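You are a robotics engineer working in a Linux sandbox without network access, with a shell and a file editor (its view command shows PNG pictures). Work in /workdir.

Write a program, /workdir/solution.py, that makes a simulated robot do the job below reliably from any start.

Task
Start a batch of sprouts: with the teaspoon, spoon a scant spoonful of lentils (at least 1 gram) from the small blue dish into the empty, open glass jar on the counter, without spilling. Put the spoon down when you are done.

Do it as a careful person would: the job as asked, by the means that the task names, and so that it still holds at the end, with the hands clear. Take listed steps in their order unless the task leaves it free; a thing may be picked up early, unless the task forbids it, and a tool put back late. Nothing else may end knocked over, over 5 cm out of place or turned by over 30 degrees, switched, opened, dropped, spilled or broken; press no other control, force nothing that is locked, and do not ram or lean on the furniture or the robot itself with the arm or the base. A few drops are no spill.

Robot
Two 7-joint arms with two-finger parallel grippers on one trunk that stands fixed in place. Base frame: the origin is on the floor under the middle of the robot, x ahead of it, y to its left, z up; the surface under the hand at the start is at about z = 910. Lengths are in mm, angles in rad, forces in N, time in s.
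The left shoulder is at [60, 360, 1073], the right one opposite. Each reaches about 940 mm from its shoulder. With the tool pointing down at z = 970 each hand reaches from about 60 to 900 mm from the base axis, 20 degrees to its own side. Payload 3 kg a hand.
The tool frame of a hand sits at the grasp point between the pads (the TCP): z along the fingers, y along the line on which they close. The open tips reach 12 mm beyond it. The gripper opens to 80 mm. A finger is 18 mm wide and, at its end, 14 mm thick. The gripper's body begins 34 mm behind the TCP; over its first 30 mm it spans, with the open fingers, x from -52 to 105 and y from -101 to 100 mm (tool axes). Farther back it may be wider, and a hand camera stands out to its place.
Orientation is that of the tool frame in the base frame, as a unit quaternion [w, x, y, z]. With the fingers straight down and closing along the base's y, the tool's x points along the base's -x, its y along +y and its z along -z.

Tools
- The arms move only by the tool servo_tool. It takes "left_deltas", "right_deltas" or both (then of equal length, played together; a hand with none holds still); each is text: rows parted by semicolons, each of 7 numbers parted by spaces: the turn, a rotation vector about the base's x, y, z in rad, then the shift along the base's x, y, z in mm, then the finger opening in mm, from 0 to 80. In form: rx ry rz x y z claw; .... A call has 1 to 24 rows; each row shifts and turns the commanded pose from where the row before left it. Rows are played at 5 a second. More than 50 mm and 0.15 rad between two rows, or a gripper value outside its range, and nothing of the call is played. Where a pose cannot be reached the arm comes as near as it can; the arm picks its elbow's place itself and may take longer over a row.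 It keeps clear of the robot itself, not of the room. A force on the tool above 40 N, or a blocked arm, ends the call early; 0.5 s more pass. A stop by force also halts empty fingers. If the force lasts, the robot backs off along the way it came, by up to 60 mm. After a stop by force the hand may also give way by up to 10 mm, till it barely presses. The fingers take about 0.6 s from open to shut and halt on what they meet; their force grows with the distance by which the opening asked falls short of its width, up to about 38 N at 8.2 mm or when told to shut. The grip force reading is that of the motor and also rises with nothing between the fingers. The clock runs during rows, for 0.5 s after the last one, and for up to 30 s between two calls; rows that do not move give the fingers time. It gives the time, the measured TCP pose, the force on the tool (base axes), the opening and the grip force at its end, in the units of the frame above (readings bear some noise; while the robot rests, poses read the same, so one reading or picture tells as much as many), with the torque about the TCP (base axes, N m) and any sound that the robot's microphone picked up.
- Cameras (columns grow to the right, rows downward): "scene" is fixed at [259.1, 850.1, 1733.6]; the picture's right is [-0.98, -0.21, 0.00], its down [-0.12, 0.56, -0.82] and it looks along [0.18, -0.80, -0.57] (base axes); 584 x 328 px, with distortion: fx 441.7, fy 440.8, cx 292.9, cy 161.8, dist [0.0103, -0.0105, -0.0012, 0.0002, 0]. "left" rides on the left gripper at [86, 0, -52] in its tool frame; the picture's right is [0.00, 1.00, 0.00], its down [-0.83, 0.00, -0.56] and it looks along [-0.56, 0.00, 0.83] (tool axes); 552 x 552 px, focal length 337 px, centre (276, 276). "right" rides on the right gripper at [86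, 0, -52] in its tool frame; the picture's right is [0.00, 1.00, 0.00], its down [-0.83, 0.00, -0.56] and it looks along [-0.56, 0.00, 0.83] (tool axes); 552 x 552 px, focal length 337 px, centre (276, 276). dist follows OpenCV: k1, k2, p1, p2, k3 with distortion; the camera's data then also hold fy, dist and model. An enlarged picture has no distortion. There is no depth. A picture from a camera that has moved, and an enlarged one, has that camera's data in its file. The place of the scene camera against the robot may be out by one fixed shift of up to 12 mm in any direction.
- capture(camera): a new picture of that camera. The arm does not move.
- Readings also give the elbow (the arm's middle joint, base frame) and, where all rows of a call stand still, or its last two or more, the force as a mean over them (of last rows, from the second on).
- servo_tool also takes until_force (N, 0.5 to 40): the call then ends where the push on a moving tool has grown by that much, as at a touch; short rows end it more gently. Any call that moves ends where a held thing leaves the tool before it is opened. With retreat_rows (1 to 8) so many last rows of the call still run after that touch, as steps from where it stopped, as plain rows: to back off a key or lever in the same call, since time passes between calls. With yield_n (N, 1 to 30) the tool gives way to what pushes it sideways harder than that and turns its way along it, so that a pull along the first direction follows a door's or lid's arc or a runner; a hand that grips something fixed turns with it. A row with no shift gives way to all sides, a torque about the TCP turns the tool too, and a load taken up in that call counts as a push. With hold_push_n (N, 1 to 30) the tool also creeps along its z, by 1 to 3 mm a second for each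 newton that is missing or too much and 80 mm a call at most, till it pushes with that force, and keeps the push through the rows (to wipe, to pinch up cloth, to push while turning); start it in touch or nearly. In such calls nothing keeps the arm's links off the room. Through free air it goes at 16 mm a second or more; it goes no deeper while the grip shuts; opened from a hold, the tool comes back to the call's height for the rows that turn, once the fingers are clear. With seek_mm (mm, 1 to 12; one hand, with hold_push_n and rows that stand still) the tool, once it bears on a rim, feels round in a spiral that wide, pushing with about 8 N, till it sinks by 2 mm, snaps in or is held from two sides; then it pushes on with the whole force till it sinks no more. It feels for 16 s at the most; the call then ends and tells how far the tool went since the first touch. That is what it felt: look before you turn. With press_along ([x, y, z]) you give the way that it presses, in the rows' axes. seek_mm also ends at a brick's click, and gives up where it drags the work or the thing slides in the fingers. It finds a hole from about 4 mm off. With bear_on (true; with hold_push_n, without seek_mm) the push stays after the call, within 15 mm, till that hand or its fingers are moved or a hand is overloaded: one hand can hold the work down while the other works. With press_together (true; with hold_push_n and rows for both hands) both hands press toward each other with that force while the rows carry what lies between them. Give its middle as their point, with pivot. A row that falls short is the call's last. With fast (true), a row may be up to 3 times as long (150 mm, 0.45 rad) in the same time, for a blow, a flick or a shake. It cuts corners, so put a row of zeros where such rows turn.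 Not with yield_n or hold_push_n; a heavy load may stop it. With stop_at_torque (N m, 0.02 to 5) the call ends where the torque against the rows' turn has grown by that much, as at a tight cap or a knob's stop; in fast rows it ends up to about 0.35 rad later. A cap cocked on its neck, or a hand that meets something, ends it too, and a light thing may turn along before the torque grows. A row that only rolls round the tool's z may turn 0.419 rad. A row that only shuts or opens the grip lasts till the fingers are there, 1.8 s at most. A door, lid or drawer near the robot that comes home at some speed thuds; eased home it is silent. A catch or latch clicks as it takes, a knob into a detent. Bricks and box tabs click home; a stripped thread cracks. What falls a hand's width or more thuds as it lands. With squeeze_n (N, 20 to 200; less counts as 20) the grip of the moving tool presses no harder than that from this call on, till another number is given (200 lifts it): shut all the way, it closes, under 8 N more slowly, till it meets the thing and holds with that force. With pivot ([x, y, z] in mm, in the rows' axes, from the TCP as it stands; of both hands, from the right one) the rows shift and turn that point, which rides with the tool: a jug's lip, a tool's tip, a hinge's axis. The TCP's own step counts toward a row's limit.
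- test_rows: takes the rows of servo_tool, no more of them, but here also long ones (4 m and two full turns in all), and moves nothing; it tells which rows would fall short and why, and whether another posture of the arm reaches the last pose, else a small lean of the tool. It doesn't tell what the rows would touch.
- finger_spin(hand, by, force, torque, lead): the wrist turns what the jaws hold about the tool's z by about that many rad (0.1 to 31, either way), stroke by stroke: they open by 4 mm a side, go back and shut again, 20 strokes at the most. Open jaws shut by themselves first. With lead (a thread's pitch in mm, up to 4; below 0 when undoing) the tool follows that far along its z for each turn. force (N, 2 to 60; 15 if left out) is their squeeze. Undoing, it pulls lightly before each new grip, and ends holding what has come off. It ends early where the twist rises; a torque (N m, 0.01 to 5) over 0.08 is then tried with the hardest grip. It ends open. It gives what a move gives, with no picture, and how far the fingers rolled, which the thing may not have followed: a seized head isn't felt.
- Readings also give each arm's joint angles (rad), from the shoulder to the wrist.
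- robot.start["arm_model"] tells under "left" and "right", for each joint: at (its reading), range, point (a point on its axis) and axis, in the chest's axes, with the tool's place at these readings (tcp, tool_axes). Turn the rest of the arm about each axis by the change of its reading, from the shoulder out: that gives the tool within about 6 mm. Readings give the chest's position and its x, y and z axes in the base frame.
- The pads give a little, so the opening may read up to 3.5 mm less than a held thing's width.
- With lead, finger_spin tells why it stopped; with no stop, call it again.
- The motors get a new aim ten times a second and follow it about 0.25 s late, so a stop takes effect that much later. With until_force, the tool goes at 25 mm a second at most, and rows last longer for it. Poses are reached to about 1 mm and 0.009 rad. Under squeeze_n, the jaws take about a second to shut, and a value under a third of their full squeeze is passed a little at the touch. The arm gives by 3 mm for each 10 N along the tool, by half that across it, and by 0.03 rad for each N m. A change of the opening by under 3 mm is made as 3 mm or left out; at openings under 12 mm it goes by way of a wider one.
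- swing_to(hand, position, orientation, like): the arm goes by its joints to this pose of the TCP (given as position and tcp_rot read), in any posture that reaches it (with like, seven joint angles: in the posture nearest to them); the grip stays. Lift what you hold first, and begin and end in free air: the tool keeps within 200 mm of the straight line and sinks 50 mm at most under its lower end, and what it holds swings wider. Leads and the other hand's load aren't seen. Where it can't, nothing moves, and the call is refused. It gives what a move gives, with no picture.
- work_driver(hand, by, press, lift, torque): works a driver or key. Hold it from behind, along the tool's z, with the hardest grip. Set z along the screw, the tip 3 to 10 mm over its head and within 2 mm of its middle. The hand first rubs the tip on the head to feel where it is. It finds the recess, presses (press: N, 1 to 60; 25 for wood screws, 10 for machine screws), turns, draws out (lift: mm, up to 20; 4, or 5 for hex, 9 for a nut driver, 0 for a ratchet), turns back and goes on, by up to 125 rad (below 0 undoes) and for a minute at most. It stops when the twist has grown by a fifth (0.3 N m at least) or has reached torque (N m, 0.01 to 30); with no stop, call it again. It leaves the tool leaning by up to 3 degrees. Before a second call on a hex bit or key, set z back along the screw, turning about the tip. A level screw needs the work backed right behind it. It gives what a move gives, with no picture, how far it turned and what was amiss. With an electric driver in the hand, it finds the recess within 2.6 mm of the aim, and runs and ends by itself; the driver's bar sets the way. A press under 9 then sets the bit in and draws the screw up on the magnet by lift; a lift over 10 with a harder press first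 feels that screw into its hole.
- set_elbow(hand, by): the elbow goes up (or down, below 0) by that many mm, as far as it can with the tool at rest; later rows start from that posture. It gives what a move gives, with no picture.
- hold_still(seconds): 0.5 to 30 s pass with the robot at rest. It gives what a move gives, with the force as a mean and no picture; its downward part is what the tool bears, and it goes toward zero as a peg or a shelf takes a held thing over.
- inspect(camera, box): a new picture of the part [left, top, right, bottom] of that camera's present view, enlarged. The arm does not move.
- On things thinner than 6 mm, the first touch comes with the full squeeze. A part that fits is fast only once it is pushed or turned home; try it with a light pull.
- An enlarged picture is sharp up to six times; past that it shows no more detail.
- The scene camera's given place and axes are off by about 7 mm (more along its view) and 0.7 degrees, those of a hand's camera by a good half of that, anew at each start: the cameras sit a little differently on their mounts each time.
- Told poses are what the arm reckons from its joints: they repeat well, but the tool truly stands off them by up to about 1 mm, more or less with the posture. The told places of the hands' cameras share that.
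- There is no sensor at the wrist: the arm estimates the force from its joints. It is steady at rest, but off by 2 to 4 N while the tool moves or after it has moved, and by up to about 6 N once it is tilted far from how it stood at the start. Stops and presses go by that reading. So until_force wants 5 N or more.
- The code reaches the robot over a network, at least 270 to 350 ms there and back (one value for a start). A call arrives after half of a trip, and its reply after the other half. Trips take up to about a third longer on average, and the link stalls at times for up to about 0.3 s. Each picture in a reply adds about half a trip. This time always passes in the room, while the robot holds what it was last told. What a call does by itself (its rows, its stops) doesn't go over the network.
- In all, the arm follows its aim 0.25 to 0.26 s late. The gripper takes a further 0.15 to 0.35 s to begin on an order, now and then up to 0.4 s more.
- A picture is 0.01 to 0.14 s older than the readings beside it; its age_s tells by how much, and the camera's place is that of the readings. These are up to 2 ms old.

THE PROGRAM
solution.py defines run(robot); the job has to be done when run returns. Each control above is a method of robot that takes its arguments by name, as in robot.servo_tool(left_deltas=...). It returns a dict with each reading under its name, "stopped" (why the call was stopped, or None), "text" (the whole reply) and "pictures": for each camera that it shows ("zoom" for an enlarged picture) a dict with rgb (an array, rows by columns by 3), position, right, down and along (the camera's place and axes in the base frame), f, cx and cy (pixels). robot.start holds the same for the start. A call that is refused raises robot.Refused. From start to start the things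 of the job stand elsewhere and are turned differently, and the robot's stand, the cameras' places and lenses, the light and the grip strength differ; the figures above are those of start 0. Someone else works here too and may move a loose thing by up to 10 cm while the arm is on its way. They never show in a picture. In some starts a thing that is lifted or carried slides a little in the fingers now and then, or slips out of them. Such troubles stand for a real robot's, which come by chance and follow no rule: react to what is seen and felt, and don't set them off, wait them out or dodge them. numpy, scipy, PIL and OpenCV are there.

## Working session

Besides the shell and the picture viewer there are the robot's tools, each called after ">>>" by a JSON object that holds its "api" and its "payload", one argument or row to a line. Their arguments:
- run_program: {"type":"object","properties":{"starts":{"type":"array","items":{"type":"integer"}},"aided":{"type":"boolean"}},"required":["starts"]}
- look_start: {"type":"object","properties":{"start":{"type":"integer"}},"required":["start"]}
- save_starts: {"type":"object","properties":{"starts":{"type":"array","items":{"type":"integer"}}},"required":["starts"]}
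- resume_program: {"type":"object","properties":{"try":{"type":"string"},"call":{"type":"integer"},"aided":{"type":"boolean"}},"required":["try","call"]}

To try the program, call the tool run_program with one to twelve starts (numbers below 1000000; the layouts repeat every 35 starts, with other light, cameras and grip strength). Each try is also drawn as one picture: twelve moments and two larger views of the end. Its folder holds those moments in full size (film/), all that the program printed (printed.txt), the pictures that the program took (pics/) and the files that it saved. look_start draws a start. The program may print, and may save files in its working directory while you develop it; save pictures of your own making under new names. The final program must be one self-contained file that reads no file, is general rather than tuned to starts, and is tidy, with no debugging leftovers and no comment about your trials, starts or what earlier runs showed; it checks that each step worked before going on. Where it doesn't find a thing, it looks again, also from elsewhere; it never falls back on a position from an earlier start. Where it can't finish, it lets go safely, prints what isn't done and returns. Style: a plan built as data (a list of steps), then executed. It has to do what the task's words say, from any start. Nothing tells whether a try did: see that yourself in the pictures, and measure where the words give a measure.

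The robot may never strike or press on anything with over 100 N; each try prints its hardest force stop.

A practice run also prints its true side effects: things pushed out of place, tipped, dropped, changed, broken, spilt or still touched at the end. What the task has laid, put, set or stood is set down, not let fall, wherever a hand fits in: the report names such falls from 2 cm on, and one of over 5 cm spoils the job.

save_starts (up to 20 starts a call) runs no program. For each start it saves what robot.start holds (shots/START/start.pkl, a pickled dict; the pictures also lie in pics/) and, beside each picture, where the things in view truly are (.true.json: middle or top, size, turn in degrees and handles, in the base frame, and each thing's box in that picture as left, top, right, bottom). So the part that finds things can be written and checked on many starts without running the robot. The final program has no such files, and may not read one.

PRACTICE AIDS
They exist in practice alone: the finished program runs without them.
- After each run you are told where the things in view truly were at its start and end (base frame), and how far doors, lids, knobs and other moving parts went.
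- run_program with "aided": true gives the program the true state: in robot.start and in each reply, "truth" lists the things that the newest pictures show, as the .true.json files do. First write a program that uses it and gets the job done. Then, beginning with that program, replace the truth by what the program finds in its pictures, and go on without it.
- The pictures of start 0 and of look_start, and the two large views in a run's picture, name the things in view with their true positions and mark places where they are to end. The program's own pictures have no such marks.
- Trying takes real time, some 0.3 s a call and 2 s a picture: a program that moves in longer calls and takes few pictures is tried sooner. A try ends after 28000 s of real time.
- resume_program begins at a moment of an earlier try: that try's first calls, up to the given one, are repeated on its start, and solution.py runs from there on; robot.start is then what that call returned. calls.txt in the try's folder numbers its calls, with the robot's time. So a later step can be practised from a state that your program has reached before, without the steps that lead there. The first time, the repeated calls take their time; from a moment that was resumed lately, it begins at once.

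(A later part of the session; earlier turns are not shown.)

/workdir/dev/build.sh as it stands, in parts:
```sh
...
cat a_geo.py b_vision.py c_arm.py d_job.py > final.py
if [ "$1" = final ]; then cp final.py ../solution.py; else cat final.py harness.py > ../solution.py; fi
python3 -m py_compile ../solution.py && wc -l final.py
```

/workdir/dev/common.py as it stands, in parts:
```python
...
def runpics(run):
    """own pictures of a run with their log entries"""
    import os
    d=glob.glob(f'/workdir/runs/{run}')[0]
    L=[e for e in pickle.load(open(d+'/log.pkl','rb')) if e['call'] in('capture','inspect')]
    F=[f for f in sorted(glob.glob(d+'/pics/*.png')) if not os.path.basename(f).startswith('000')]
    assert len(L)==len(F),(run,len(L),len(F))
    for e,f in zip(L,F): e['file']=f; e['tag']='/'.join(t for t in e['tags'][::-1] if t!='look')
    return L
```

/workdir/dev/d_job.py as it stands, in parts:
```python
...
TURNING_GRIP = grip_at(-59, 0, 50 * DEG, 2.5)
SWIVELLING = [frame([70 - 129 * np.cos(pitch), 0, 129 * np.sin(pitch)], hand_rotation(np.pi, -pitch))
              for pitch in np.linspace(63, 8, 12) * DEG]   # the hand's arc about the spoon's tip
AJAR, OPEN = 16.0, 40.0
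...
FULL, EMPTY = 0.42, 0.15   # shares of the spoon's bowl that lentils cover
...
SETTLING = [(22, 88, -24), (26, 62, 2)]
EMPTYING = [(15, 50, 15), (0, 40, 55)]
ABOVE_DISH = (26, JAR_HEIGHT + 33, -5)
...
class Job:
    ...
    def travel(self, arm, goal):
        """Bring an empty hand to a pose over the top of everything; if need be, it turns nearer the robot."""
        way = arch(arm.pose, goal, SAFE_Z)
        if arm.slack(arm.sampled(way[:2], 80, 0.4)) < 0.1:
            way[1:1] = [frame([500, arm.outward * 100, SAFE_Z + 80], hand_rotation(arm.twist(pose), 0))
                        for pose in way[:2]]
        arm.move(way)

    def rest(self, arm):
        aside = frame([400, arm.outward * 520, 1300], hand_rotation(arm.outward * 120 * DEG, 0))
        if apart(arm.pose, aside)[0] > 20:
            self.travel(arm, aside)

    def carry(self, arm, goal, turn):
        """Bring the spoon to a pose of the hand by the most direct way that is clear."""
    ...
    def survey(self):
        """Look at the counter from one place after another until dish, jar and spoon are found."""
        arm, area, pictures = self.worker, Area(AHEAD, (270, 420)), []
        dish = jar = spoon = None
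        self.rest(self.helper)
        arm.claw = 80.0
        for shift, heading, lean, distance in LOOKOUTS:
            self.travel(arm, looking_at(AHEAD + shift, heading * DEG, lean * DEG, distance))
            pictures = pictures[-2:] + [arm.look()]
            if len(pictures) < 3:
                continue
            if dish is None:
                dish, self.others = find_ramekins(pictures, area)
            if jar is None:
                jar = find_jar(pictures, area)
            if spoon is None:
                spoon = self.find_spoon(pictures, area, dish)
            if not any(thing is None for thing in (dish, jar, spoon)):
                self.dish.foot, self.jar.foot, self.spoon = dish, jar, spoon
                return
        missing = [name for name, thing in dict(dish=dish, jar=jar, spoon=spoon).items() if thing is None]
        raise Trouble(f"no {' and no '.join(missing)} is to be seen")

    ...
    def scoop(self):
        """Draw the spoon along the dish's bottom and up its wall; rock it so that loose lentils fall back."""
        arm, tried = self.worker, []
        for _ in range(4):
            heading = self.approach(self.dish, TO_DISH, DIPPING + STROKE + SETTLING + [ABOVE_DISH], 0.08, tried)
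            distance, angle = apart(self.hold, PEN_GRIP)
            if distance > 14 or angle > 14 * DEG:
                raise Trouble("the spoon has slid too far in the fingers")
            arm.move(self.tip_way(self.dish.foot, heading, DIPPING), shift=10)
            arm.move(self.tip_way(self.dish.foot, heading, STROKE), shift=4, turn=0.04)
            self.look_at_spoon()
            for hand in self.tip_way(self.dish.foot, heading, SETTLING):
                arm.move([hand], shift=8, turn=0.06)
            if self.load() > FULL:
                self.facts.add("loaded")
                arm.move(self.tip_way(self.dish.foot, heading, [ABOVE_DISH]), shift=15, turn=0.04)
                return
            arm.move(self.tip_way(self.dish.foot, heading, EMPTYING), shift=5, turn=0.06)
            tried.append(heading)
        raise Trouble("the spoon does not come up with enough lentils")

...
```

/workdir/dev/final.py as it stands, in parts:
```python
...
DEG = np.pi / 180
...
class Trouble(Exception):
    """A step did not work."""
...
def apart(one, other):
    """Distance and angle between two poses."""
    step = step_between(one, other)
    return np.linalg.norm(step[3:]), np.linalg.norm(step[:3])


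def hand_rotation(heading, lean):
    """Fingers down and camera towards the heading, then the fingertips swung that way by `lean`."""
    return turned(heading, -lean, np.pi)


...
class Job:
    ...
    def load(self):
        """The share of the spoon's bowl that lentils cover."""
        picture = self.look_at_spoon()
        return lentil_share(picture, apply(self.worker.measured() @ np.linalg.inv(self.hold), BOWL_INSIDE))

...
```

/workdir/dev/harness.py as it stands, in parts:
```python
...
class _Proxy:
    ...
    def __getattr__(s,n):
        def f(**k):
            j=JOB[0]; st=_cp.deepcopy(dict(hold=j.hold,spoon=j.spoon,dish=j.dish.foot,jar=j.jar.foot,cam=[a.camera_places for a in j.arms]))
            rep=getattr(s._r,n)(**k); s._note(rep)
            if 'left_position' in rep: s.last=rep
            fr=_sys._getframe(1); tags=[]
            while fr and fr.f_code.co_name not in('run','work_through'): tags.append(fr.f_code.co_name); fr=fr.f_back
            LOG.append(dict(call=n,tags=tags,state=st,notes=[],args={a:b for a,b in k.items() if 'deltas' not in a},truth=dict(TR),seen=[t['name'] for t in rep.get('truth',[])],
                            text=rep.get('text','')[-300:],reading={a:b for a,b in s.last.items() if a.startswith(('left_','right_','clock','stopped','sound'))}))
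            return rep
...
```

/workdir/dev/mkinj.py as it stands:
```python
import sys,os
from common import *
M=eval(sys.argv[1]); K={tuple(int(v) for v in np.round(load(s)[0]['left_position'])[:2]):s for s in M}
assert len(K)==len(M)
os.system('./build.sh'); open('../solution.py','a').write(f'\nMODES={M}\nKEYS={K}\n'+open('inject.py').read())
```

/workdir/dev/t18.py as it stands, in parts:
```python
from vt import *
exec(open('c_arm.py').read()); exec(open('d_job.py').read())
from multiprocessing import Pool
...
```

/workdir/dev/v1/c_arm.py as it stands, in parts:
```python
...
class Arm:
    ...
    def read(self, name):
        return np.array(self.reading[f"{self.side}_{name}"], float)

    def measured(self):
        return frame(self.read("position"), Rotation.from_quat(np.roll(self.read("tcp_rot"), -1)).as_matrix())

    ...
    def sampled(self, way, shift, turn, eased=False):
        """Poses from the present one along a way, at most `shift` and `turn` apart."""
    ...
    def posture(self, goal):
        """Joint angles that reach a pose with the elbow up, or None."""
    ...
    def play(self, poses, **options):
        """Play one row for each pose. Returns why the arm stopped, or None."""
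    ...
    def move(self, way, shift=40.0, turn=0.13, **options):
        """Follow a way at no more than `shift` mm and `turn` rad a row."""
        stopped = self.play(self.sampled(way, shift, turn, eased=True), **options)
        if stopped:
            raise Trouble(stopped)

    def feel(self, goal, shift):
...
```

```bash
cd /workdir/dev; export OMP_NUM_THREADS=1; cat > lg.py <<'E'
import sys,pickle,numpy as np
from scipy.spatial.transform import Rotation
np.set_printoptions(suppress=True,precision=2,linewidth=200)
L=pickle.load(open(f"/workdir/runs/{sys.argv[1].replace('_','_start')}/log.pkl",'rb'))
a,b=int(sys.argv[2]),int(sys.argv[3])
for i,e in list(enumerate(L))[a:b]:
    r=e['reading']
    if e['call']!='servo_tool':
        if len(sys.argv)>4: print(i,'  pic',[(k[:4],round(float(v),2)) for k,v in e['notes']])
        continue
    eu=Rotation.from_quat(np.roll(r['left_tcp_rot'],-1)).as_euler('ZYX',degrees=True)
    print(i,'/'.join(t[:6] for t in e['tags'][::-1] if t not in('play','move')),(r.get('stopped') or '')[:25],np.round(r['left_position']).astype(int),int(eu[0]),int(-eu[1]),np.array(r['left_joint angles']),np.round(r['left_elbow']).astype(int))
E
python3 lg.py 023_15 60 100; python3 an.py 023_start16 023_start9; python3 - <<'E'
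import pickle
for s in (0,9,11,13,14):
    L=pickle.load(open(f"/workdir/runs/023_start{s}/log.pkl",'rb')); print(s,[i for i,e in enumerate(L) if 'turn_over' in e['tags']])
L=pickle.load(open(f"/workdir/runs/023_start16/log.pkl",'rb')); print([(i,e['reading']['stopped'][:70]) for i,e in enumerate(L) if e['reading'].get('stopped') and 'blocked' in e['reading']['stopped']])
E
```

```text
60 pour/approa/carry  [ 587   23 1116] 64 41 [ 0.83  0.34 -0.07  1.56 -0.65  1.53 -1.12] [ 189  228 1343]
62 pour/approa/carry  [ 616   84 1118] 65 35 [ 0.72  0.26 -0.09  1.66 -0.6   1.4  -1.21] [ 187  259 1357]
64 pour  [ 631  116 1149] 64 -15 [ 0.4   0.21 -0.09  1.61  0.29  1.37 -1.76] [ 197  310 1365]
65 pour  [ 639  135 1159] 65 -32 [ 0.34  0.26 -0.16  1.55  0.58  1.51 -1.91] [ 215  319 1358]
67 pour  [ 616   85 1139] 64 25 [ 0.68  0.21 -0.1   1.65 -0.44  1.36 -1.32] [ 179  273 1364]
68 put_do/free_h/carry  [ 567 -130 1025] 20 39 [ 0.91  0.43 -0.01  1.69 -0.83  0.95 -1.42] [ 189  197 1325]
69 put_do/free_h/lay  [ 566 -130  953] 20 39 [ 0.91  0.53 -0.03  1.72 -0.9   0.85 -1.31] [ 204  180 1304]
70 put_do/free_h/lay/feel  [ 567 -130  926] 20 39 [ 0.91  0.57 -0.04  1.72 -0.93  0.82 -1.27] [ 210  172 1294]
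71 put_do/free_h/lay/let_go/set_cl  [ 567 -130  926] 20 39 [ 0.91  0.57 -0.04  1.72 -0.93  0.82 -1.27] [ 210  172 1294]
72 put_do/free_h/lay/let_go  [ 567 -130 1046] 20 39 [ 0.89  0.41  0.01  1.68 -0.82  0.98 -1.45] [ 187  204 1330]
74 check_/travel  [ 612  138 1148] 30 34 [ 0.61 -0.05 -0.11  2.05 -0.66  0.92 -1.77] [ 118  330 1393]
77 survey/travel  [ 459   58 1306] 159 5 [ 0.65 -0.07 -0.02  1.53  0.02  1.77  0.29] [ 107  326 1394]
79 survey/travel  [ 608  102 1253] 95 4 [ 0.61  0.21 -0.17  1.32 -0.04  1.66 -1.04] [ 188  287 1364]
81 survey/travel  [ 544  -27 1272] 19 40 [ 0.81  0.01  0.03  1.7  -0.69  1.23 -1.78] [ 116  297 1388]
86 reach_/hover/travel  [ 567 -128 1045] 19 40 [ 0.89  0.41  0.    1.69 -0.83  0.97 -1.44] [ 186  204 1331]
88 reach_/hover  [ 567 -129  966] 20 40 [ 0.9   0.51 -0.01  1.72 -0.9   0.87 -1.32] [ 203  184 1308]
90 take_s/pinch  [ 567 -129  930] 20 40 [ 0.9   0.57 -0.02  1.72 -0.94  0.83 -1.26] [ 211  174 1295]
91 take_s/pinch/feel stopped in row 9 (left ha [ 567 -129  925] 20 40 [ 0.9   0.57 -0.02  1.72 -0.94  0.83 -1.25] [ 212  173 1293]
92 take_s/pinch  [ 567 -129  925] 20 40 [ 0.9   0.57 -0.02  1.72 -0.94  0.83 -1.25] [ 212  173 1293]
93 take_s/pinch/set_cl  [ 567 -129  925] 19 39 [ 0.9   0.58 -0.02  1.72 -0.94  0.84 -1.26] [ 212  172 1293]
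94 take_s  [ 567 -128 1001] 19 39 [ 0.88  0.46  0.01  1.7  -0.87  0.93 -1.38] [ 196  194 1319]
96 scoop/approa/carry  [ 632  -89 1035] 25 26 [ 0.7   0.5   0.07  1.52 -0.55  1.02 -1.68] [ 229  212 1310]
98 scoop/approa/carry  [ 666  -70 1044] 25 0 [ 0.48  0.68  0.21  1.15 -0.14  1.32 -2.02] [ 284  223 1267]
16 like z102,z103,z43,93,30,z109,z108,z35,110,84,92,106,91,z119,z33,z40,108,93,z116,z38,z35,107,110,z115,z38,z39,108,108,z111,z36,z35,109,112,102,z92,z36,z35,100,110,103 held0.39 d.51(-29/40) d.60(-27/43) tipz-1.0 L.61 d.53(-26/42) d.62(-25/44) tipz-1.3 L.55 d.53(-21/56) d.66(-22/56) tipz0.7 d.53(-30/37) d.60(-30/35) tipz0.3 L.48 d.50(-25/33) d.62(-24/41) tipz-2.1 d.52(-30/37) d.62(-30/37) tipz-0.1 L.51 d.51(-26/37) d.62(-27/38) tipz0.2 L.60 d.56(-25/51) d.65(-25/51) tipz0.4 L.58 d.63(-26/49) d.61(-26/47) tipz-1.8
9 like z126,z37,z44,102,114,83,101,101,z117,z45,z37,101,113,107,102,104,103 held0.52 d.53(-29/38) d.61(-30/40) tipz0.7 L.64 j.27(-29/36) j.25(-30/38) L.00 c0.26 c1.93
0 []
9 []
11 []
13 []
14 []
[(249, 'stopped in row 5 (left hand): the arm was blocked (forearm on somethin')]
```

```bash
cd /workdir/dev; python3 lg.py 023_15 98 160; echo; python3 lg.py 023_16 222 258;  python3 lg.py 023_15 40 60
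```

```text
98 scoop/approa/carry  [ 666  -70 1044] 25 0 [ 0.48  0.68  0.21  1.15 -0.14  1.32 -2.02] [ 284  223 1267]
100 scoop  [ 666  -72 1021] 24 -16 [ 0.42  0.91  0.28  0.82  0.02  1.59 -2.09] [ 323  218 1205]
101 scoop  [662 -74 975] 25 24 [ 0.67  0.61  0.04  1.49 -0.52  0.93 -1.71] [ 254  203 1284]
102 scoop  [652 -78 968] 25 48 [ 0.93  0.61 -0.2   1.61 -0.95  0.87 -1.29] [ 221  172 1286]
104 scoop  [649 -79 971] 24 57 [ 1.01  0.62 -0.26  1.64 -1.13  0.9  -1.14] [ 210  162 1285]
105 scoop  [650 -77 990] 24 31 [ 0.77  0.56 -0.05  1.56 -0.63  0.89 -1.61] [ 234  197 1296]
107 scoop  [ 671  -66 1038] 24 -20 [ 0.45  1.09  0.27  0.44  0.07  1.81 -2.1 ] [ 336  202 1147]
108 scoop/approa/carry  [ 671  -66 1038] 24 -20 [ 0.45  1.09  0.26  0.44  0.07  1.81 -2.1 ] [ 336  202 1147]
109 free_h/carry  [ 670  -66 1045] 24 -19 [ 0.44  1.08  0.3   0.45  0.04  1.81 -2.09] [ 335  202 1152]
110 free_h/carry  [ 670  -65 1048] 24 -19 [ 0.41  1.02  0.34  0.56  0.02  1.76 -2.09] [ 333  211 1172]
111 free_h/carry  [ 567 -130 1025] 20 40 [ 0.76  0.44  0.16  1.68 -0.91  0.99 -1.38] [ 202  207 1324]
112 free_h/lay  [ 567 -129  953] 19 40 [ 0.77  0.54  0.13  1.71 -0.99  0.91 -1.27] [ 219  191 1303]
113 free_h/lay/feel  [ 567 -129  927] 20 40 [ 0.78  0.58  0.12  1.71 -1.02  0.89 -1.23] [ 225  184 1293]
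114 free_h/lay/let_go/set_cl  [ 567 -129  927] 19 40 [ 0.78  0.58  0.13  1.71 -1.01  0.89 -1.24] [ 225  184 1293]
115 free_h/lay/let_go  [ 567 -129 1046] 19 40 [ 0.75  0.42  0.18  1.67 -0.89  1.03 -1.42] [ 198  211 1329]
117 survey/travel  [ 460   56 1304] 158 5 [ 0.61 -0.07  0.02  1.52  0.02  1.77  0.27] [ 109  323 1394]
118 survey/travel  [ 460   57 1306] 160 4 [ 0.61 -0.08  0.02  1.54  0.03  1.76  0.29] [ 106  325 1394]
120 survey/travel  [ 607  101 1253] 94 4 [ 0.48  0.21 -0.02  1.31 -0.07  1.67 -1.02] [ 191  293 1364]
122 survey/travel  [ 544  -28 1273] 19 39 [ 0.68  0.01  0.17  1.69 -0.69  1.23 -1.78] [ 118  296 1388]
127 reach_/hover/travel  [ 566 -128 1046] 19 39 [ 0.82  0.41  0.09  1.68 -0.86  0.99 -1.43] [ 192  209 1331]
129 reach_/hover  [ 567 -128  966] 20 39 [ 0.82  0.51  0.07  1.72 -0.94  0.9  -1.31] [ 210  190 1308]
131 take_s/pinch  [ 567 -128  929] 20 39 [ 0.83  0.57  0.06  1.72 -0.98  0.86 -1.25] [ 218  180 1295]
132 take_s/pinch/feel stopped in row 9 (left ha [ 567 -128  925] 20 39 [ 0.83  0.58  0.06  1.72 -0.98  0.85 -1.24] [ 219  179 1293]
133 take_s/pinch  [ 567 -128  925] 20 39 [ 0.83  0.58  0.06  1.72 -0.98  0.85 -1.24] [ 219  179 1293]
134 take_s/pinch/set_cl  [ 567 -128  925] 19 39 [ 0.83  0.58  0.06  1.72 -0.98  0.85 -1.24] [ 219  179 1293]
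135 take_s  [ 567 -128 1001] 19 39 [ 0.81  0.46  0.09  1.71 -0.91  0.94 -1.36] [ 202  199 1319]
137 scoop/approa/carry  [ 625  -57 1034] 5 27 [ 0.52  0.36  0.18  1.79 -0.6   0.72 -1.97] [ 215  254 1340]
139 scoop/approa/carry  [ 661  -52 1042] 4 0 [ 0.39  0.63  0.3   1.26 -0.2   1.27 -2.36] [ 281  242 1283]
141 scoop  [ 658  -52 1020] 5 -13 [ 0.38  0.83  0.34  0.96 -0.09  1.56 -2.41] [ 316  229 1228]
142 scoop  [653 -52 973] 5 27 [ 0.55  0.49  0.11  1.75 -0.65  0.63 -1.94] [ 244  237 1313]
143 scoop  [644 -54 964] 4 50 [ 0.85  0.48 -0.21  1.85 -1.32  0.5  -1.25] [ 216  208 1317]
145 scoop  [641 -54 970] 4 60 [ 0.94  0.48 -0.28  1.87 -1.61  0.57 -0.96] [ 205  200 1318]
146 scoop  [642 -54 989] 4 34 [ 0.67  0.43 -0.02  1.82 -0.79  0.56 -1.79] [ 223  233 1326]
148 scoop  [ 667  -50 1037] 4 -17 [ 0.49  1.06  0.17  0.47  0.04  1.85 -2.46] [ 332  199 1157]
149 free_h/carry  [ 667  -50 1037] 4 -17 [ 0.49  1.06  0.17  0.47  0.04  1.85 -2.46] [ 332  199 1157]
150 free_h/carry  [ 666  -50 1041] 4 -17 [ 0.49  1.04  0.17  0.49  0.04  1.85 -2.46] [ 331  201 1162]
151 free_h/carry  [ 664  -48 1054] 4 -17 [ 0.49  1.07  0.17  0.42  0.04  1.89 -2.45] [ 332  198 1154]
152 free_h/carry  [ 568 -128 1025] 20 40 [ 0.89  0.43 -0.    1.69 -0.84  0.95 -1.41] [ 191  198 1325]
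153 free_h/lay  [ 567 -128  954] 20 40 [ 0.9   0.53 -0.02  1.72 -0.91  0.86 -1.3 ] [ 205  181 1304]
154 free_h/lay/feel  [ 567 -129  926] 20 40 [ 0.93  0.57 -0.06  1.72 -0.92  0.82 -1.27] [ 208  170 1294]
155 free_h/lay/let_go/set_cl  [ 567 -129  926] 20 40 [ 0.93  0.57 -0.06  1.72 -0.92  0.82 -1.27] [ 208  170 1294]
156 free_h/lay/let_go  [ 567 -129 1045] 20 40 [ 0.9   0.41 -0.01  1.68 -0.82  0.98 -1.44] [ 185  202 1330]
158 withdr/rest/travel  [ 400  521 1300] 120 0 [ 0.36 -0.65 -0.52  1.99 -0.3   1.72 -1.16] [ -51  445 1368]

222 scoop  [576 -40 976] 20 26 [-1.48 -0.58  2.12  1.97  0.11  0.64 -2.08] [ 111  145 1313]
223 scoop  [566 -44 970] 20 50 [-1.19 -0.89  1.89  2.1  -0.03  0.4  -1.79] [  37   89 1253]
225 scoop  [564 -44 969] 20 63 [-1.1  -1.13  1.8   2.13 -0.06  0.34 -1.63] [  -1   61 1190]
226 scoop  [565 -44 986] 20 37 [-1.3  -0.66  1.97  2.05 -0.01  0.53 -1.93] [  74  128 1303]
228 scoop  [ 586  -36 1033] 20 -8 [-1.91 -0.55  2.36  1.55  0.5   1.32 -2.44] [ 185  177 1312]
229 scoop/approa/carry  [ 587  -95 1033] 60 34 [-1.61 -0.91  2.09  1.31  0.16  1.38 -1.47] [ 143   89 1235]
231 scoop/approa/carry  [ 605  -63 1041] 60 12 [-1.72 -0.72  2.16  1.44  0.37  1.28 -1.63] [ 164  129 1280]
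233 scoop  [ 604  -67 1016] 59 -2 [-1.83 -0.65  2.29  1.51  0.55  1.22 -1.74] [ 181  149 1291]
234 scoop  [602 -69 973] 59 39 [-1.59 -1.    2.07  1.42  0.16  1.24 -1.46] [ 137   75 1212]
235 scoop  [597 -78 967] 59 62 [-1.55 -1.23  1.99  1.27 -0.02  1.39 -1.35] [ 128   49 1146]
237 scoop  [596 -80 973] 59 70 [-1.54 -1.31  1.96  1.22 -0.08  1.45 -1.34] [ 127   45 1125]
238 scoop  [597 -77 991] 59 45 [-1.57 -1.03  2.05  1.36  0.09  1.31 -1.43] [ 134   70 1204]
240 scoop  [ 608  -60 1035] 59 -4 [-1.84 -0.64  2.26  1.49  0.59  1.27 -1.77] [ 183  154 1294]
241 scoop/approa/carry  [ 544  -19 1035] 0 38 [-1.14 -0.32  1.8   2.25 -0.39  0.33 -2.04] [  83  219 1367]
243 scoop/approa/carry  [ 582  -21 1042] 0 10 [-1.7  -0.36  2.28  1.86  0.21  0.89 -2.63] [ 143  209 1350]
245 scoop  [ 581  -20 1020] 0 -5 [-1.88 -0.5   2.37  1.65  0.41  1.23 -2.77] [ 177  184 1322]
246 scoop  [576 -20 978] 0 35 [-1.39 -0.54  2.04  2.19  0.12  0.24 -2.42] [  97  155 1325]
247 scoop  [563 -20 972] 0 59 [-1.15 -0.96  1.87  2.34  0.2  -0.15 -2.16] [  21   78 1234]
249 scoop stopped in row 5 (left ha [557 -20 986] 0 65 [-1.09 -1.06  1.83  2.37  0.24 -0.19 -2.11] [   0   70 1210]
250 free_h/carry  [ 570 -246 1026] 19 39 [-1.52 -1.1   2.02  1.16  0.29  1.05 -1.94] [ 120   59 1185]
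251 free_h/lay  [ 570 -247  953] 19 39 [-1.52 -1.18  2.07  1.21  0.32  0.95 -1.9 ] [ 118   50 1158]
252 free_h/lay/feel  [ 570 -247  929] 19 40 [-1.53 -1.21  2.08  1.22  0.33  0.92 -1.88] [ 118   47 1147]
253 free_h/lay/let_go/set_cl  [ 570 -247  929] 19 40 [-1.53 -1.21  2.08  1.22  0.33  0.92 -1.88] [ 118   47 1147]
254 free_h/lay/let_go  [ 570 -246 1046] 19 40 [-1.53 -1.08  2.02  1.13  0.29  1.09 -1.95] [ 123   62 1191]
256 withdr/rest/travel  [ 402  511 1297] 118 0 [-1.03 -0.6   0.41  2.    0.22  1.7  -1.74] [  28  243 1376]
257 withdr/rest/travel  [ 400  520 1299] 120 0 [-1.04 -0.59  0.4   2.    0.22  1.7  -1.72] [  31  246 1378]
41 take_s/pinch  [ 566 -130  930] 19 39 [ 0.85  0.57  0.04  1.72 -0.96  0.85 -1.25] [ 216  178 1295]
42 take_s/pinch/feel stopped in row 10 (left h [ 566 -130  925] 19 39 [ 0.85  0.58  0.04  1.71 -0.97  0.85 -1.25] [ 217  177 1293]
43 take_s/pinch  [ 566 -130  925] 19 39 [ 0.85  0.58  0.04  1.71 -0.97  0.85 -1.25] [ 217  177 1293]
44 take_s/pinch/set_cl  [ 566 -130  925] 19 39 [ 0.85  0.58  0.04  1.71 -0.97  0.85 -1.25] [ 217  177 1293]
45 take_s  [ 566 -130 1001] 19 39 [ 0.83  0.46  0.07  1.7  -0.9   0.94 -1.36] [ 201  197 1319]
47 scoop/approa/carry  [ 625  -72 1034] 14 26 [ 0.6   0.41  0.14  1.68 -0.6   0.86 -1.81] [ 221  237 1329]
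49 scoop/approa/carry  [ 663  -62 1044] 15 0 [ 0.43  0.65  0.27  1.21 -0.17  1.29 -2.18] [ 283  234 1275]
51 scoop  [ 662  -62 1021] 14 -17 [ 0.39  0.92  0.33  0.81 -0.03  1.63 -2.25] [ 325  221 1204]
52 scoop  [658 -64 977] 14 24 [ 0.58  0.55  0.11  1.61 -0.56  0.81 -1.86] [ 252  223 1299]
53 scoop  [646 -67 968] 15 47 [ 0.85  0.52 -0.16  1.76 -1.09  0.67 -1.32] [ 219  198 1307]
55 scoop  [645 -67 969] 14 58 [ 0.96  0.53 -0.24  1.77 -1.35  0.74 -1.08] [ 208  183 1304]
56 scoop  [645 -66 988] 14 32 [ 0.69  0.49  0.    1.7  -0.71  0.73 -1.71] [ 230  218 1313]
58 scoop  [ 644  -67 1116] 14 41 [ 0.74  0.34 -0.01  1.65 -0.79  0.89 -1.71] [ 195  237 1344]
59 pour/approa/carry  [ 587   22 1116] 64 41 [ 0.83  0.34 -0.06  1.57 -0.66  1.51 -1.12] [ 187  230 1344]
```

```bash
cd /workdir/dev; export OMP_NUM_THREADS=1; python3 an.py 023_start15; python3 - <<'E'
import pickle,glob,numpy as np
L=pickle.load(open("/workdir/runs/023_start15/log.pkl",'rb'))
for i in (107,108): print(L[i]['text'][-300:].replace('\n',' | '))
n=0
for d in sorted(glob.glob('/workdir/runs/0[12]*')):
    if int(d.split('/')[-1][:3])<18: continue
    try: L=pickle.load(open(d+'/log.pkl','rb'))
    except Exception: continue
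    n+=1
    for s in('left','right'):
        J=np.array([e['reading'][s+'_joint angles'] for e in L]); k=np.where(np.abs(J[:,2])>0.9)[0]
        if len(k): print(d[14:],s,len(k),'of',len(L),'first',k[0],L[k[0]]['tags'][::-1][:2],J[k[0]-1].round(2),J[k[0]].round(2),'max',np.abs(J[:,2]).max())
print(n)
E
sed -n 105,110p /workdir/runs/023_start15/calls.txt | cut -c1-300
```

```text
15 like z144,z36,z35,117,26,z115,z36,z43,85,79,74,109,103,109,z123,z35,z41,110,106,108,z126,z35,z41,111,107,106 held0.50 d.51(-31/38) d.50(-29/36) tipz2.3 L.76 j.24(-30/36) j.23(-30/35) L.00 c0.29 c2.21 d.49(-30/39) d.50(-29/36) tipz1.9 L.35 d.54(-30/38) d.48(-30/39) tipz-0.9 L.34
 | right_grasp_force: 0.1 | right_joint angles: [0.096, -0.574, -0.358, 1.991, -0.192, 1.693, -1.279] | right_elbow: [-44.1, -399.0, 1380.1] | left joints allow a turn about the tool's z of: [0.0, 0.0] | chest position: [-0.1, 0.0, 1072.9] | chest axes: [[1.0, 0.0, 0.0], [0.0, 1.0, 0.0001], [0.0, -0.0001, 1.0]]
.9 | right_grasp_force: 0.0 | right_joint angles: [0.096, -0.574, -0.358, 1.991, -0.192, 1.693, -1.279] | right_elbow: [-44.1, -399.0, 1380.1] | left joints allow a turn about the tool's z of: [1.571, -4.189] | chest position: [-0.1, 0.1, 1072.9] | chest axes: [[1.0, 0.0, 0.0], [0.0, 1.0, 0.0], [0.0, 0.0, 1.0]]
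018_start16 left 10 of 82 first 36 ['survey', 'travel'] [-0.31 -0.12  0.87  1.53  0.11  1.78  0.22] [-0.27  0.32  0.93  1.3  -0.32  1.7  -0.87] max 1.143
019_start20 left 1 of 83 first 57 ['scoop', 'move'] [-0.03  0.5   0.87  1.64 -0.43  1.19 -1.42] [-0.14  0.59  0.94  1.66 -0.24  1.13 -1.54] max 0.939
019_start23 left 111 of 160 first 43 ['survey', 'travel'] [-0.2   0.28  0.82  1.31 -0.28  1.68 -0.9 ] [-0.08  0.02  0.94  1.69 -0.71  1.24 -1.77] max 2.454
021_start3 left 14 of 83 first 43 ['survey', 'travel'] [-0.31 -0.12  0.87  1.53  0.11  1.77  0.22] [-0.28  0.31  0.94  1.31 -0.32  1.69 -0.87] max 1.079
023_start16 left 186 of 258 first 53 ['survey', 'travel'] [-0.35 -0.24  0.79  1.92  0.17  1.4  -1.16] [-0.54 -0.18  1.05  1.54  0.17  1.78  0.17] max 2.459
55
105 309.5 s servo_tool
106 312.5 s servo_tool
107 312.8 s capture
108 318.2 s servo_tool
109 319.6 s servo_tool
110 321.0 s servo_tool
```

```bash
cd /workdir/dev; python3 - <<'E'
def rep(a,b):
    global s
    assert s.count(a)==1,(s.count(a),a)
    s=s.replace(a,b)
s=open('d_job.py').read()
rep('''hand_rotation(np.pi, -pitch))
              for pitch in np.linspace(63, 8, 12) * DEG]''','''hand_rotation(np.pi, -0.77 * pitch))
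              for pitch in np.linspace(70, 8, 12) * DEG]''')
rep("EMPTYING = [(15, 50, 15), (0, 40, 55)]","EMPTYING = [(15, 50, 15), (0, 40, 50)]")
rep("if self.load() > FULL:","if self.load() > (EMPTY if self.spoonfuls else FULL):")
rep('''lean * DEG, distance))
''','''lean * DEG, distance))
            arm.unwind()
''')
rep('''            self.travel(arm, aside)
''','''            self.travel(arm, aside)
            arm.unwind()
''')
open('d_job.py','w').write(s)
s=open('c_arm.py').read()
rep('''        """Follow a way at no more than `shift` mm and `turn` rad a row."""
        stopped = self.play(self.sampled(way, shift, turn, eased=True), **options)
        if stopped:
            raise Trouble(stopped)
''','''        """Follow a way at no more than `shift` mm and `turn` rad a row; if stopped, back off a little along it."""
        poses = [self.pose, *self.sampled(way, shift, turn, eased=True)]
        stopped = self.play(poses[1:], **options)
        if stopped:
            reached = np.argmin([np.dot(apart(pose, self.pose), (1 / shift, 1 / turn)) for pose in poses])
            self.play(self.sampled(poses[reached::-1][:5], shift, turn, eased=True))
            raise Trouble(stopped)

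    def unwind(self):
        """The elbow drifts from move to move. With the hand in free air, bring it back up."""
        joints = self.posture(self.pose)
        if joints is not None and np.abs(joints - self.read("joint angles")).max() > 0.45:
            self.reading = self.robot.swing_to(hand=self.side, position=self.read("position").tolist(),
                                               orientation=self.read("tcp_rot").tolist(), like=joints.tolist())
            self.pose = self.measured()
''')
open('c_arm.py','w').write(s)
s=open('harness.py').read(); rep("text=rep.get('text','')[-300:]","text=rep.get('text','')[:500]"); open('harness.py','w').write(s)
s=open('lg.py').read(); rep("e['call']!='servo_tool'","e['call'] in('capture','inspect')"); open('lg.py','w').write(s)
E
python3 mkinj.py "{29:('drop',0.7),23:('none',0),16:('full',0.9),15:('few',2.8)}"
```

```text
1064 final.py
```

>>> {"api": "run_program", "payload": {
  "starts": [29,23,16,15],
  "aided": true
}}

```text
start 29: the program ran to its end; ended at 275 s after 92 calls; force stops 0; side effects: none; picture: runs/024_start29/film.png
truly, at the start (base frame, mm): teaspoon middle [538.0, -80.0, 917.0], turned 1.0 degrees; lentil dish middle [563.0, 30.0, 933.0], turned -131.0 degrees; mason jar middle [570.0, 160.0, 996.0], turned -90.0 degrees; radish seed dish middle [730.0, -190.0, 933.0], turned -90.0 degrees; kitchen scale middle [700.0, -360.0, 919.0], turned -86.0 degrees; kitchen scale tare button middle [618.0, -421.0, 929.0], slid to -0.0 (shut 0.0, open 2.0); rag middle [718.0, 382.0, 915.0], its own corners [[575.0, 459.0, 911.0], [674.0, 245.0, 911.0], [825.0, 289.0, 924.0], [636.0, 431.0, 914.0]], 61% lying open; radish seed pouch middle [820.0, 264.0, 973.0];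 measuring cup middle [880.0, -85.0, 936.0], turned 10.0 degrees
truly, at the end (base frame, mm): teaspoon middle [519.0, -78.0, 917.0], turned 0.0 degrees; lentil dish middle [563.0, 30.0, 933.0], turned -131.0 degrees; mason jar middle [570.0, 160.0, 996.0], turned -90.0 degrees; kitchen scale tare button middle [618.0, -421.0, 929.0], slid to -0.0 (shut 0.0, open 2.0)
truly, parts that move: kitchen scale tare button slides from 0 (shut) to 2 (open) mm: -0 at the start, -0 to -0 on the way, -0 at the end
MODE drop 0.7
Setback at 'scoop lentils from the dish': test drop
About 1.8 g of lentils are in the jar.

start 23: the program ran to its end; ended at 322 s after 105 calls; force stops 0; side effects: none; picture: runs/024_start23/film.png
truly, at the start (base frame, mm): teaspoon middle [610.0, -161.0, 917.0], turned 70.0 degrees; lentil dish middle [625.0, 37.0, 933.0], turned 80.0 degrees; mason jar middle [606.0, 167.0, 996.0], turned 119.0 degrees; rag middle [768.0, 382.0, 915.0], its own corners [[625.0, 459.0, 911.0], [724.0, 245.0, 911.0], [875.0, 289.0, 924.0], [686.0, 431.0, 914.0]], 61% lying open; radish seed dish middle [780.0, -190.0, 933.0], turned -90.0 degrees; kitchen scale tare button middle [668.0, -421.0, 929.0], slid to -0.0 (shut 0.0, open 2.0); radish seed pouch middle [870.0, 264.0, 973.0]; kitchen scale middle [750.0, -360.0, 919.0], turned -86.0 degrees
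truly, at the end (base frame, mm): teaspoon middle [641.0, -152.0, 917.0], turned 21.0 degrees; lentil dish middle [625.0, 37.0, 933.0], turned 80.0 degrees; mason jar middle [606.0, 167.0, 996.0], turned 119.0 degrees
truly, parts that move: kitchen scale tare button slides from 0 (shut) to 2 (open) mm: -0 at the start, -0 to -0 on the way, -0 at the end; dial turns from 0 (shut) to 355 (open) degrees: 0 at the start, 0 to 0 on the way, 0 at the end
MODE none 0
Setback at 'lay the spoon within easy reach': the spoon slipped out of the fingers
Setback at 'lay the spoon within easy reach': the spoon does not lie where it was
About 1.6 g of lentils are in the jar.

start 16: the program ran to its end; ended at 918 s after 310 calls; force stops 0; side effects: none; picture: runs/024_start16/film.png
truly, at the start (base frame, mm): teaspoon middle [649.0, -160.0, 917.0], turned -134.0 degrees; lentil dish middle [630.0, -20.0, 933.0], turned 92.0 degrees; mason jar middle [603.0, 169.0, 996.0], turned -103.0 degrees; radish seed dish middle [780.0, -190.0, 933.0], turned -90.0 degrees
truly, at the end (base frame, mm): teaspoon middle [531.0, -198.0, 917.0], turned 18.0 degrees; lentil dish middle [630.0, -20.0, 933.0], turned 92.0 degrees; mason jar middle [603.0, 169.0, 996.0], turned -103.0 degrees
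truly, parts that move: kitchen scale tare button slides from 0 (shut) to 2 (open) mm: -0 at the start, -0 to -0 on the way, -0 at the end; dial turns from 0 (shut) to 355 (open) degrees: 0 at the start, 0 to 0 on the way, 0 at the end
MODE full 0.9
Setback at 'lay the spoon within easy reach': the spoon slipped out of the fingers
Setback at 'take the spoon': the spoon slipped out of the fingers
Setback at 'take the spoon': the spoon slipped out of the fingers
Setback at 'scoop lentils from the dish': the spoon has slid too far in the fingers
Setback at 'scoop lentils from the dish': the spoon has slid too far in the fingers
Setback at 'take the spoon': the spoon slipped out of the fingers
Setback at 'scoop lentils from the dish': the spoon does not come up with enough lentils
Not done: scoop lentils from the dish; tip the lentils into the jar; put the spoon down; see that enough is in the jar; take the hands away

start 15: the program ran to its end; ended at 335 s after 112 calls; force stops 0; side effects: none; picture: runs/024_start15/film.png
truly, at the start (base frame, mm): teaspoon middle [641.0, -152.0, 917.0], turned -8.0 degrees; lentil dish middle [715.0, -48.0, 933.0], turned 59.0 degrees; mason jar middle [650.0, 157.0, 996.0], turned -25.0 degrees; kitchen scale tare button middle [718.0, -421.0, 929.0], slid to -0.0 (shut 0.0, open 2.0); rag middle [818.0, 382.0, 915.0], its own corners [[675.0, 459.0, 911.0], [774.0, 245.0, 911.0], [925.0, 289.0, 924.0], [736.0, 431.0, 914.0]], 61% lying open; radish seed pouch middle [920.0, 264.0, 973.0]
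truly, at the end (base frame, mm): teaspoon middle [642.0, -152.0, 917.0], turned -6.0 degrees; lentil dish middle [715.0, -48.0, 933.0], turned 59.0 degrees; mason jar middle [650.0, 157.0, 996.0], turned -25.0 degrees
truly, parts that move: kitchen scale tare button slides from 0 (shut) to 2 (open) mm: -0 at the start, -0 to -0 on the way, -0 at the end
MODE few 2.8
About 2.1 g of lentils are in the jar.
Setback at 'see that enough is in the jar': that is too little
About 2.7 g of lentils are in the jar.
Setback at 'see that enough is in the jar': that is too little
About 2.7 g of lentils are in the jar.
Setback at 'see that enough is in the jar': that is too little
Not done: see that enough is in the jar; take the hands away
```

```bash
cd /workdir/dev; export OMP_NUM_THREADS=1; python3 an.py 024; for s in 29 23 16 15; do python3 lg.py 024_$s 0 400 | grep -B1 -E "unwind" | head -8;  python3 lg.py 024_$s 0 400 | grep turn_o; done; python3 - <<'E'
import pickle,glob,numpy as np
for d in sorted(glob.glob('/workdir/runs/024*')):
    L=pickle.load(open(d+'/log.pkl','rb')); print(d[14:],[np.abs(np.array([e['reading'][s+'_joint angles'] for e in L])[:,2]).max() for s in('left','right')])
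E
```

```text
15 like z146,z35,z36,113,117,115,z144,z36,z41,111,117,112,z145,z145,z35 held0.62 d.49(-30/39) d.52(-28/36) tipz2.2 L.72 j.25(-29/36) j.22(-29/35) L.00 c0.28 c2.07 d.52(-30/40) d.51(-31/40) tipz0.2 L.42 j.25(-30/38) j.22(-30/37) L.00 c0.28 c2.67 c0.28 c2.69
16 like z103,z102,z35,80,85,z114,z41,z38,91,89,85,108,108,z130,z38,z42,98,108,z134,z42,z38,106,107,98,z123,z45,z38,98,103,92,z109,z38,z43,97,104,z98,z40,z38,103,105,96 held0.48 d.52(-30/38) d.59(-30/37) tipz-0.4 L.70 d.57(-26/49) d.62(-26/46) tipz0.0 L.58 d.50(-20/51) d.61(-21/49) tipz-2.1 L.55 d.55(-16/49) d.58(-16/49) tipz-0.9 d.51(-26/45) d.60(-25/44) tipz-1.6 L.58 d.56(-25/44) d.60(-24/41) tipz2.1 L.60 d.54(-25/42) d.60(-24/40) tipz-0.8 L.56 d.53(-22/47) d.59(-17/47) tipz0.1 d.52(-31/38) d.60(-30/37) tipz-0.6 L.47 d.53(-26/40) d.61(-25/38) tipz-0.1 L.53 d.53(-26/39) d.60(-25/38) tipz-0.9 L.59 d.54(-25/39) d.58(-25/39) tipz-0.5 L.45
23 like z98,z55,z38,106,108,z99,z56,z33,109,36,z105,z37,z46,103,116,114,105,101,100 held0.59 d.52(-30/37) d.48(-31/39) tipz-0.4 L.54 j.26(-29/39) j.22(-29/39) L.00 c0.30 c1.60
29 like z107,z110,z39,92,117,z114,z40,z35,93,119,106,126,143,98,117,97 held0.63 d.51(-26/44) d.61(-25/43) tipz0.3 L.65 j.29(-25/42) j.26(-25/41) L.00 c0.31 c1.78
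0 survey/rest/travel  [ 514  303 1289] 179 0 [ 0.04 -0.29  0.07  1.82  0.02  1.61  0.11] [  48  355 1399]
1 survey/rest/unwind  [ 514  303 1289] 179 0 [ 0.04 -0.29  0.07  1.82  0.02  1.61  0.11] [  48  355 1399]
--
6 survey/travel  [ 544  -27 1272] 20 39 [ 0.37  0.01  0.48  1.69 -0.69  1.23 -1.77] [ 118  297 1388]
7 survey/unwind  [ 544  -27 1272] 20 39 [ 0.37  0.01  0.48  1.69 -0.69  1.23 -1.77] [ 118  297 1388]
37 reach_/turn_o/hover/travel  [ 497 -109 1047] 33 49 [ 0.65  0.38  0.45  1.76 -1.06  1.37 -1.04] [ 186  219 1339]
39 reach_/turn_o/hover  [ 497 -109  967] 33 49 [ 0.67  0.49  0.42  1.8  -1.14  1.3  -0.92] [ 208  200 1316]
41 reach_/turn_o/pinch  [ 496 -109  927] 33 49 [ 0.68  0.56  0.4   1.8  -1.17  1.27 -0.86] [ 219  189 1301]
42 reach_/turn_o/pinch/set_cl  [ 496 -109  927] 33 49 [ 0.68  0.56  0.4   1.8  -1.17  1.27 -0.86] [ 219  189 1301]
43 reach_/turn_o  [ 496 -109 1098] 33 49 [ 0.66  0.33  0.45  1.72 -1.02  1.42 -1.13] [ 174  227 1349]
44 reach_/turn_o/carry/carry  [ 534  -87 1100] 136 -23 [ 0.39  0.12  0.38  1.99 -0.07  0.64  0.03] [ 153  289 1378]
45 reach_/turn_o/carry/carry  [ 551  -77 1101] 180 -53 [ 0.61  0.12  0.21  2.04 -1.28  0.68  1.75] [ 146  279 1378]
46 reach_/turn_o  [498 -77 994] -179 -31 [ 0.55  0.19  0.29  2.13 -0.86  0.61  1.5 ] [ 166  268 1368]
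47 reach_/turn_o  [467 -77 928] -179 -5 [ 0.42  0.33  0.43  2.08 -0.32  0.72  1.06] [ 204  258 1348]
48 reach_/turn_o/let_go/set_cl  [467 -77 928] -179 -5 [ 0.42  0.33  0.43  2.08 -0.32  0.72  1.06] [ 204  258 1348]
49 reach_/turn_o/let_go  [ 467  -77 1048] -179 -5 [ 0.39  0.15  0.47  1.98 -0.18  0.97  0.95] [ 156  280 1375]
0 survey/rest/travel  [ 518  289 1221] 180 0 [ 0.06 -0.31  0.08  2.02  0.03  1.43  0.13] [  42  354 1399]
1 survey/rest/unwind  [ 518  289 1221] 180 0 [ 0.06 -0.31  0.08  2.02  0.02  1.43  0.13] [  42  354 1399]
--
6 survey/travel  [ 544  -28 1272] 19 39 [ 0.38  0.02  0.47  1.69 -0.69  1.24 -1.78] [ 119  296 1388]
7 survey/unwind  [ 544  -28 1272] 20 39 [ 0.38  0.02  0.47  1.69 -0.69  1.24 -1.77] [ 119  296 1388]
--
22 survey/travel  [ 459   58 1305] 159 4 [ 0.03 -0.09  0.56  1.54  0.07  1.76  0.25] [  98  315 1394]
23 survey/unwind  [ 459   58 1306] 159 4 [ 0.48 -0.08  0.15  1.54  0.03  1.76  0.28] [ 104  323 1395]
0 survey/rest/travel  [ 478  198 1243] -179 0 [ 0.19 -0.35  0.15  2.    0.05  1.49  0.33] [  27  354 1398]
1 survey/rest/unwind  [ 478  198 1243] -179 0 [ 0.19 -0.35  0.15  2.    0.05  1.49  0.33] [  27  354 1398]
--
22 survey/travel  [ 459   58 1305] 160 4 [ 0.07 -0.09  0.53  1.54  0.07  1.76  0.26] [  98  316 1394]
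23 survey/unwind  [ 458   58 1305] 160 4 [ 0.5  -0.08  0.13  1.54  0.04  1.76  0.28] [ 104  324 1395]
--
32 lay_ou/hover/rest/travel  [ 400  520 1300] 119 0 [ 0.2  -0.6  -0.42  1.99 -0.23  1.7  -1.24] [ -47  416 1376]
33 lay_ou/hover/rest/unwind  [ 400  521 1301] 119 0 [-0.41 -0.52 -0.02  2.   -0.01  1.67 -1.48] [ -20  327 1388]
0 survey/rest/travel  [ 616  262 1280] 180 0 [ 0.11  0.05  0.07  1.47 -0.    1.62  0.18] [ 156  344 1385]
1 survey/rest/unwind  [ 616  262 1280] 180 0 [ 0.11  0.05  0.07  1.47 -0.    1.62  0.18] [ 156  344 1385]
--
110 withdr/rest/travel  [ 400  520 1301] 120 0 [ 0.06 -0.56 -0.33  1.99 -0.18  1.69 -1.29] [ -41  393 1382]
111 withdr/rest/unwind  [ 400  519 1301] 119 0 [-0.41 -0.52 -0.02  1.99 -0.01  1.67 -1.48] [ -19  326 1388]
024_start15 [np.float64(0.532), np.float64(0.36)]
024_start16 [np.float64(0.661), np.float64(1.114)]
024_start23 [np.float64(0.939), np.float64(0.457)]
024_start29 [np.float64(0.691), np.float64(0.316)]
```

```bash
cd /workdir/dev; python3 - <<'E'
import pickle,glob,numpy as np
for d in sorted(glob.glob('/workdir/runs/0[12]*')):
    if int(d.split('/')[-1][:3])<18: continue
    try: L=pickle.load(open(d+'/log.pkl','rb'))
    except Exception: continue
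    for s in('right','left'):
        o=[];last=None
        for e in L:
            r=e['reading']; p=np.array(r[s+'_position']); k='R' if abs(abs(p[1])-520)<5 else 'W' if p[2]<935 else None
            if k and k!=last: o.append(f"{k}{r[s+'_joint angles'][2]:.2f}"); last=k
        if len(o)>(3 if s=='right' else 2): print(d[14:],s,*o)
E
```

```text
018_start12 left R-0.32 W0.29 R-0.35
018_start16 left R-0.26 W0.79 R0.14
018_start2 left R-0.30 W0.26 R-0.36
019_start13 left R-0.29 W0.33 R-0.30
019_start17 left R-0.29 W0.30 R-0.27
019_start20 left R-0.25 W0.60 R-0.09
019_start24 left R-0.16 W0.39 R-0.19
019_start5 left R-0.25 W0.41 R-0.28
020_start23 left R-0.22 W0.41 R-0.23
020_start27 left R-0.28 W0.37 R-0.26
020_start36 left R-0.28 W0.35 R-0.27
020_start37 right R-0.33 W-0.10 R-0.29 W-0.09 R-0.14
020_start37 left R-0.27 W0.52 R-0.25
020_start40 left R-0.26 W0.38 R-0.35
021_start0 left R-0.30 W0.36 R-0.32
021_start1 left R-0.25 W0.37 R-0.31
021_start12 left R-0.32 W0.23 R-0.24
021_start17 left R-0.29 W0.29 R-0.27
021_start2 left R-0.30 W0.26 R-0.35
021_start29 right R-0.32 W-0.07 R-0.29 W0.29 R-0.29
021_start29 left W0.39 R-0.25 W0.42 R-0.26
022_start0 left W0.44 R-0.33 W0.37 R-0.35
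022_start10 left R-0.26 W0.31 R-0.30
022_start26 left R-0.24 W0.69 R-0.11 W0.52 R-0.36
022_start8 left R-0.25 W0.33 R-0.27
023_start0 right R-0.43 W0.09 R-0.38 W0.14 R-0.40
023_start0 left R-0.30 W0.36 R-0.31 W0.40 R-0.32
023_start13 right R-0.34 W0.03 R0.06 W0.25 R0.08
023_start13 left R-0.27 W0.37 R-0.39
023_start14 left W0.35 R-0.30 W0.36 R-0.29
023_start16 left R-0.26 W0.54 R0.40
024_start16 right R-0.37 W0.45 R-0.02 W0.48 R0.58
024_start16 left R-0.26 W0.60 R-0.60
024_start23 right R-0.40 W0.45 R-0.04 W0.39 R-0.20
024_start23 left R-0.23 W0.59 R-0.05
```

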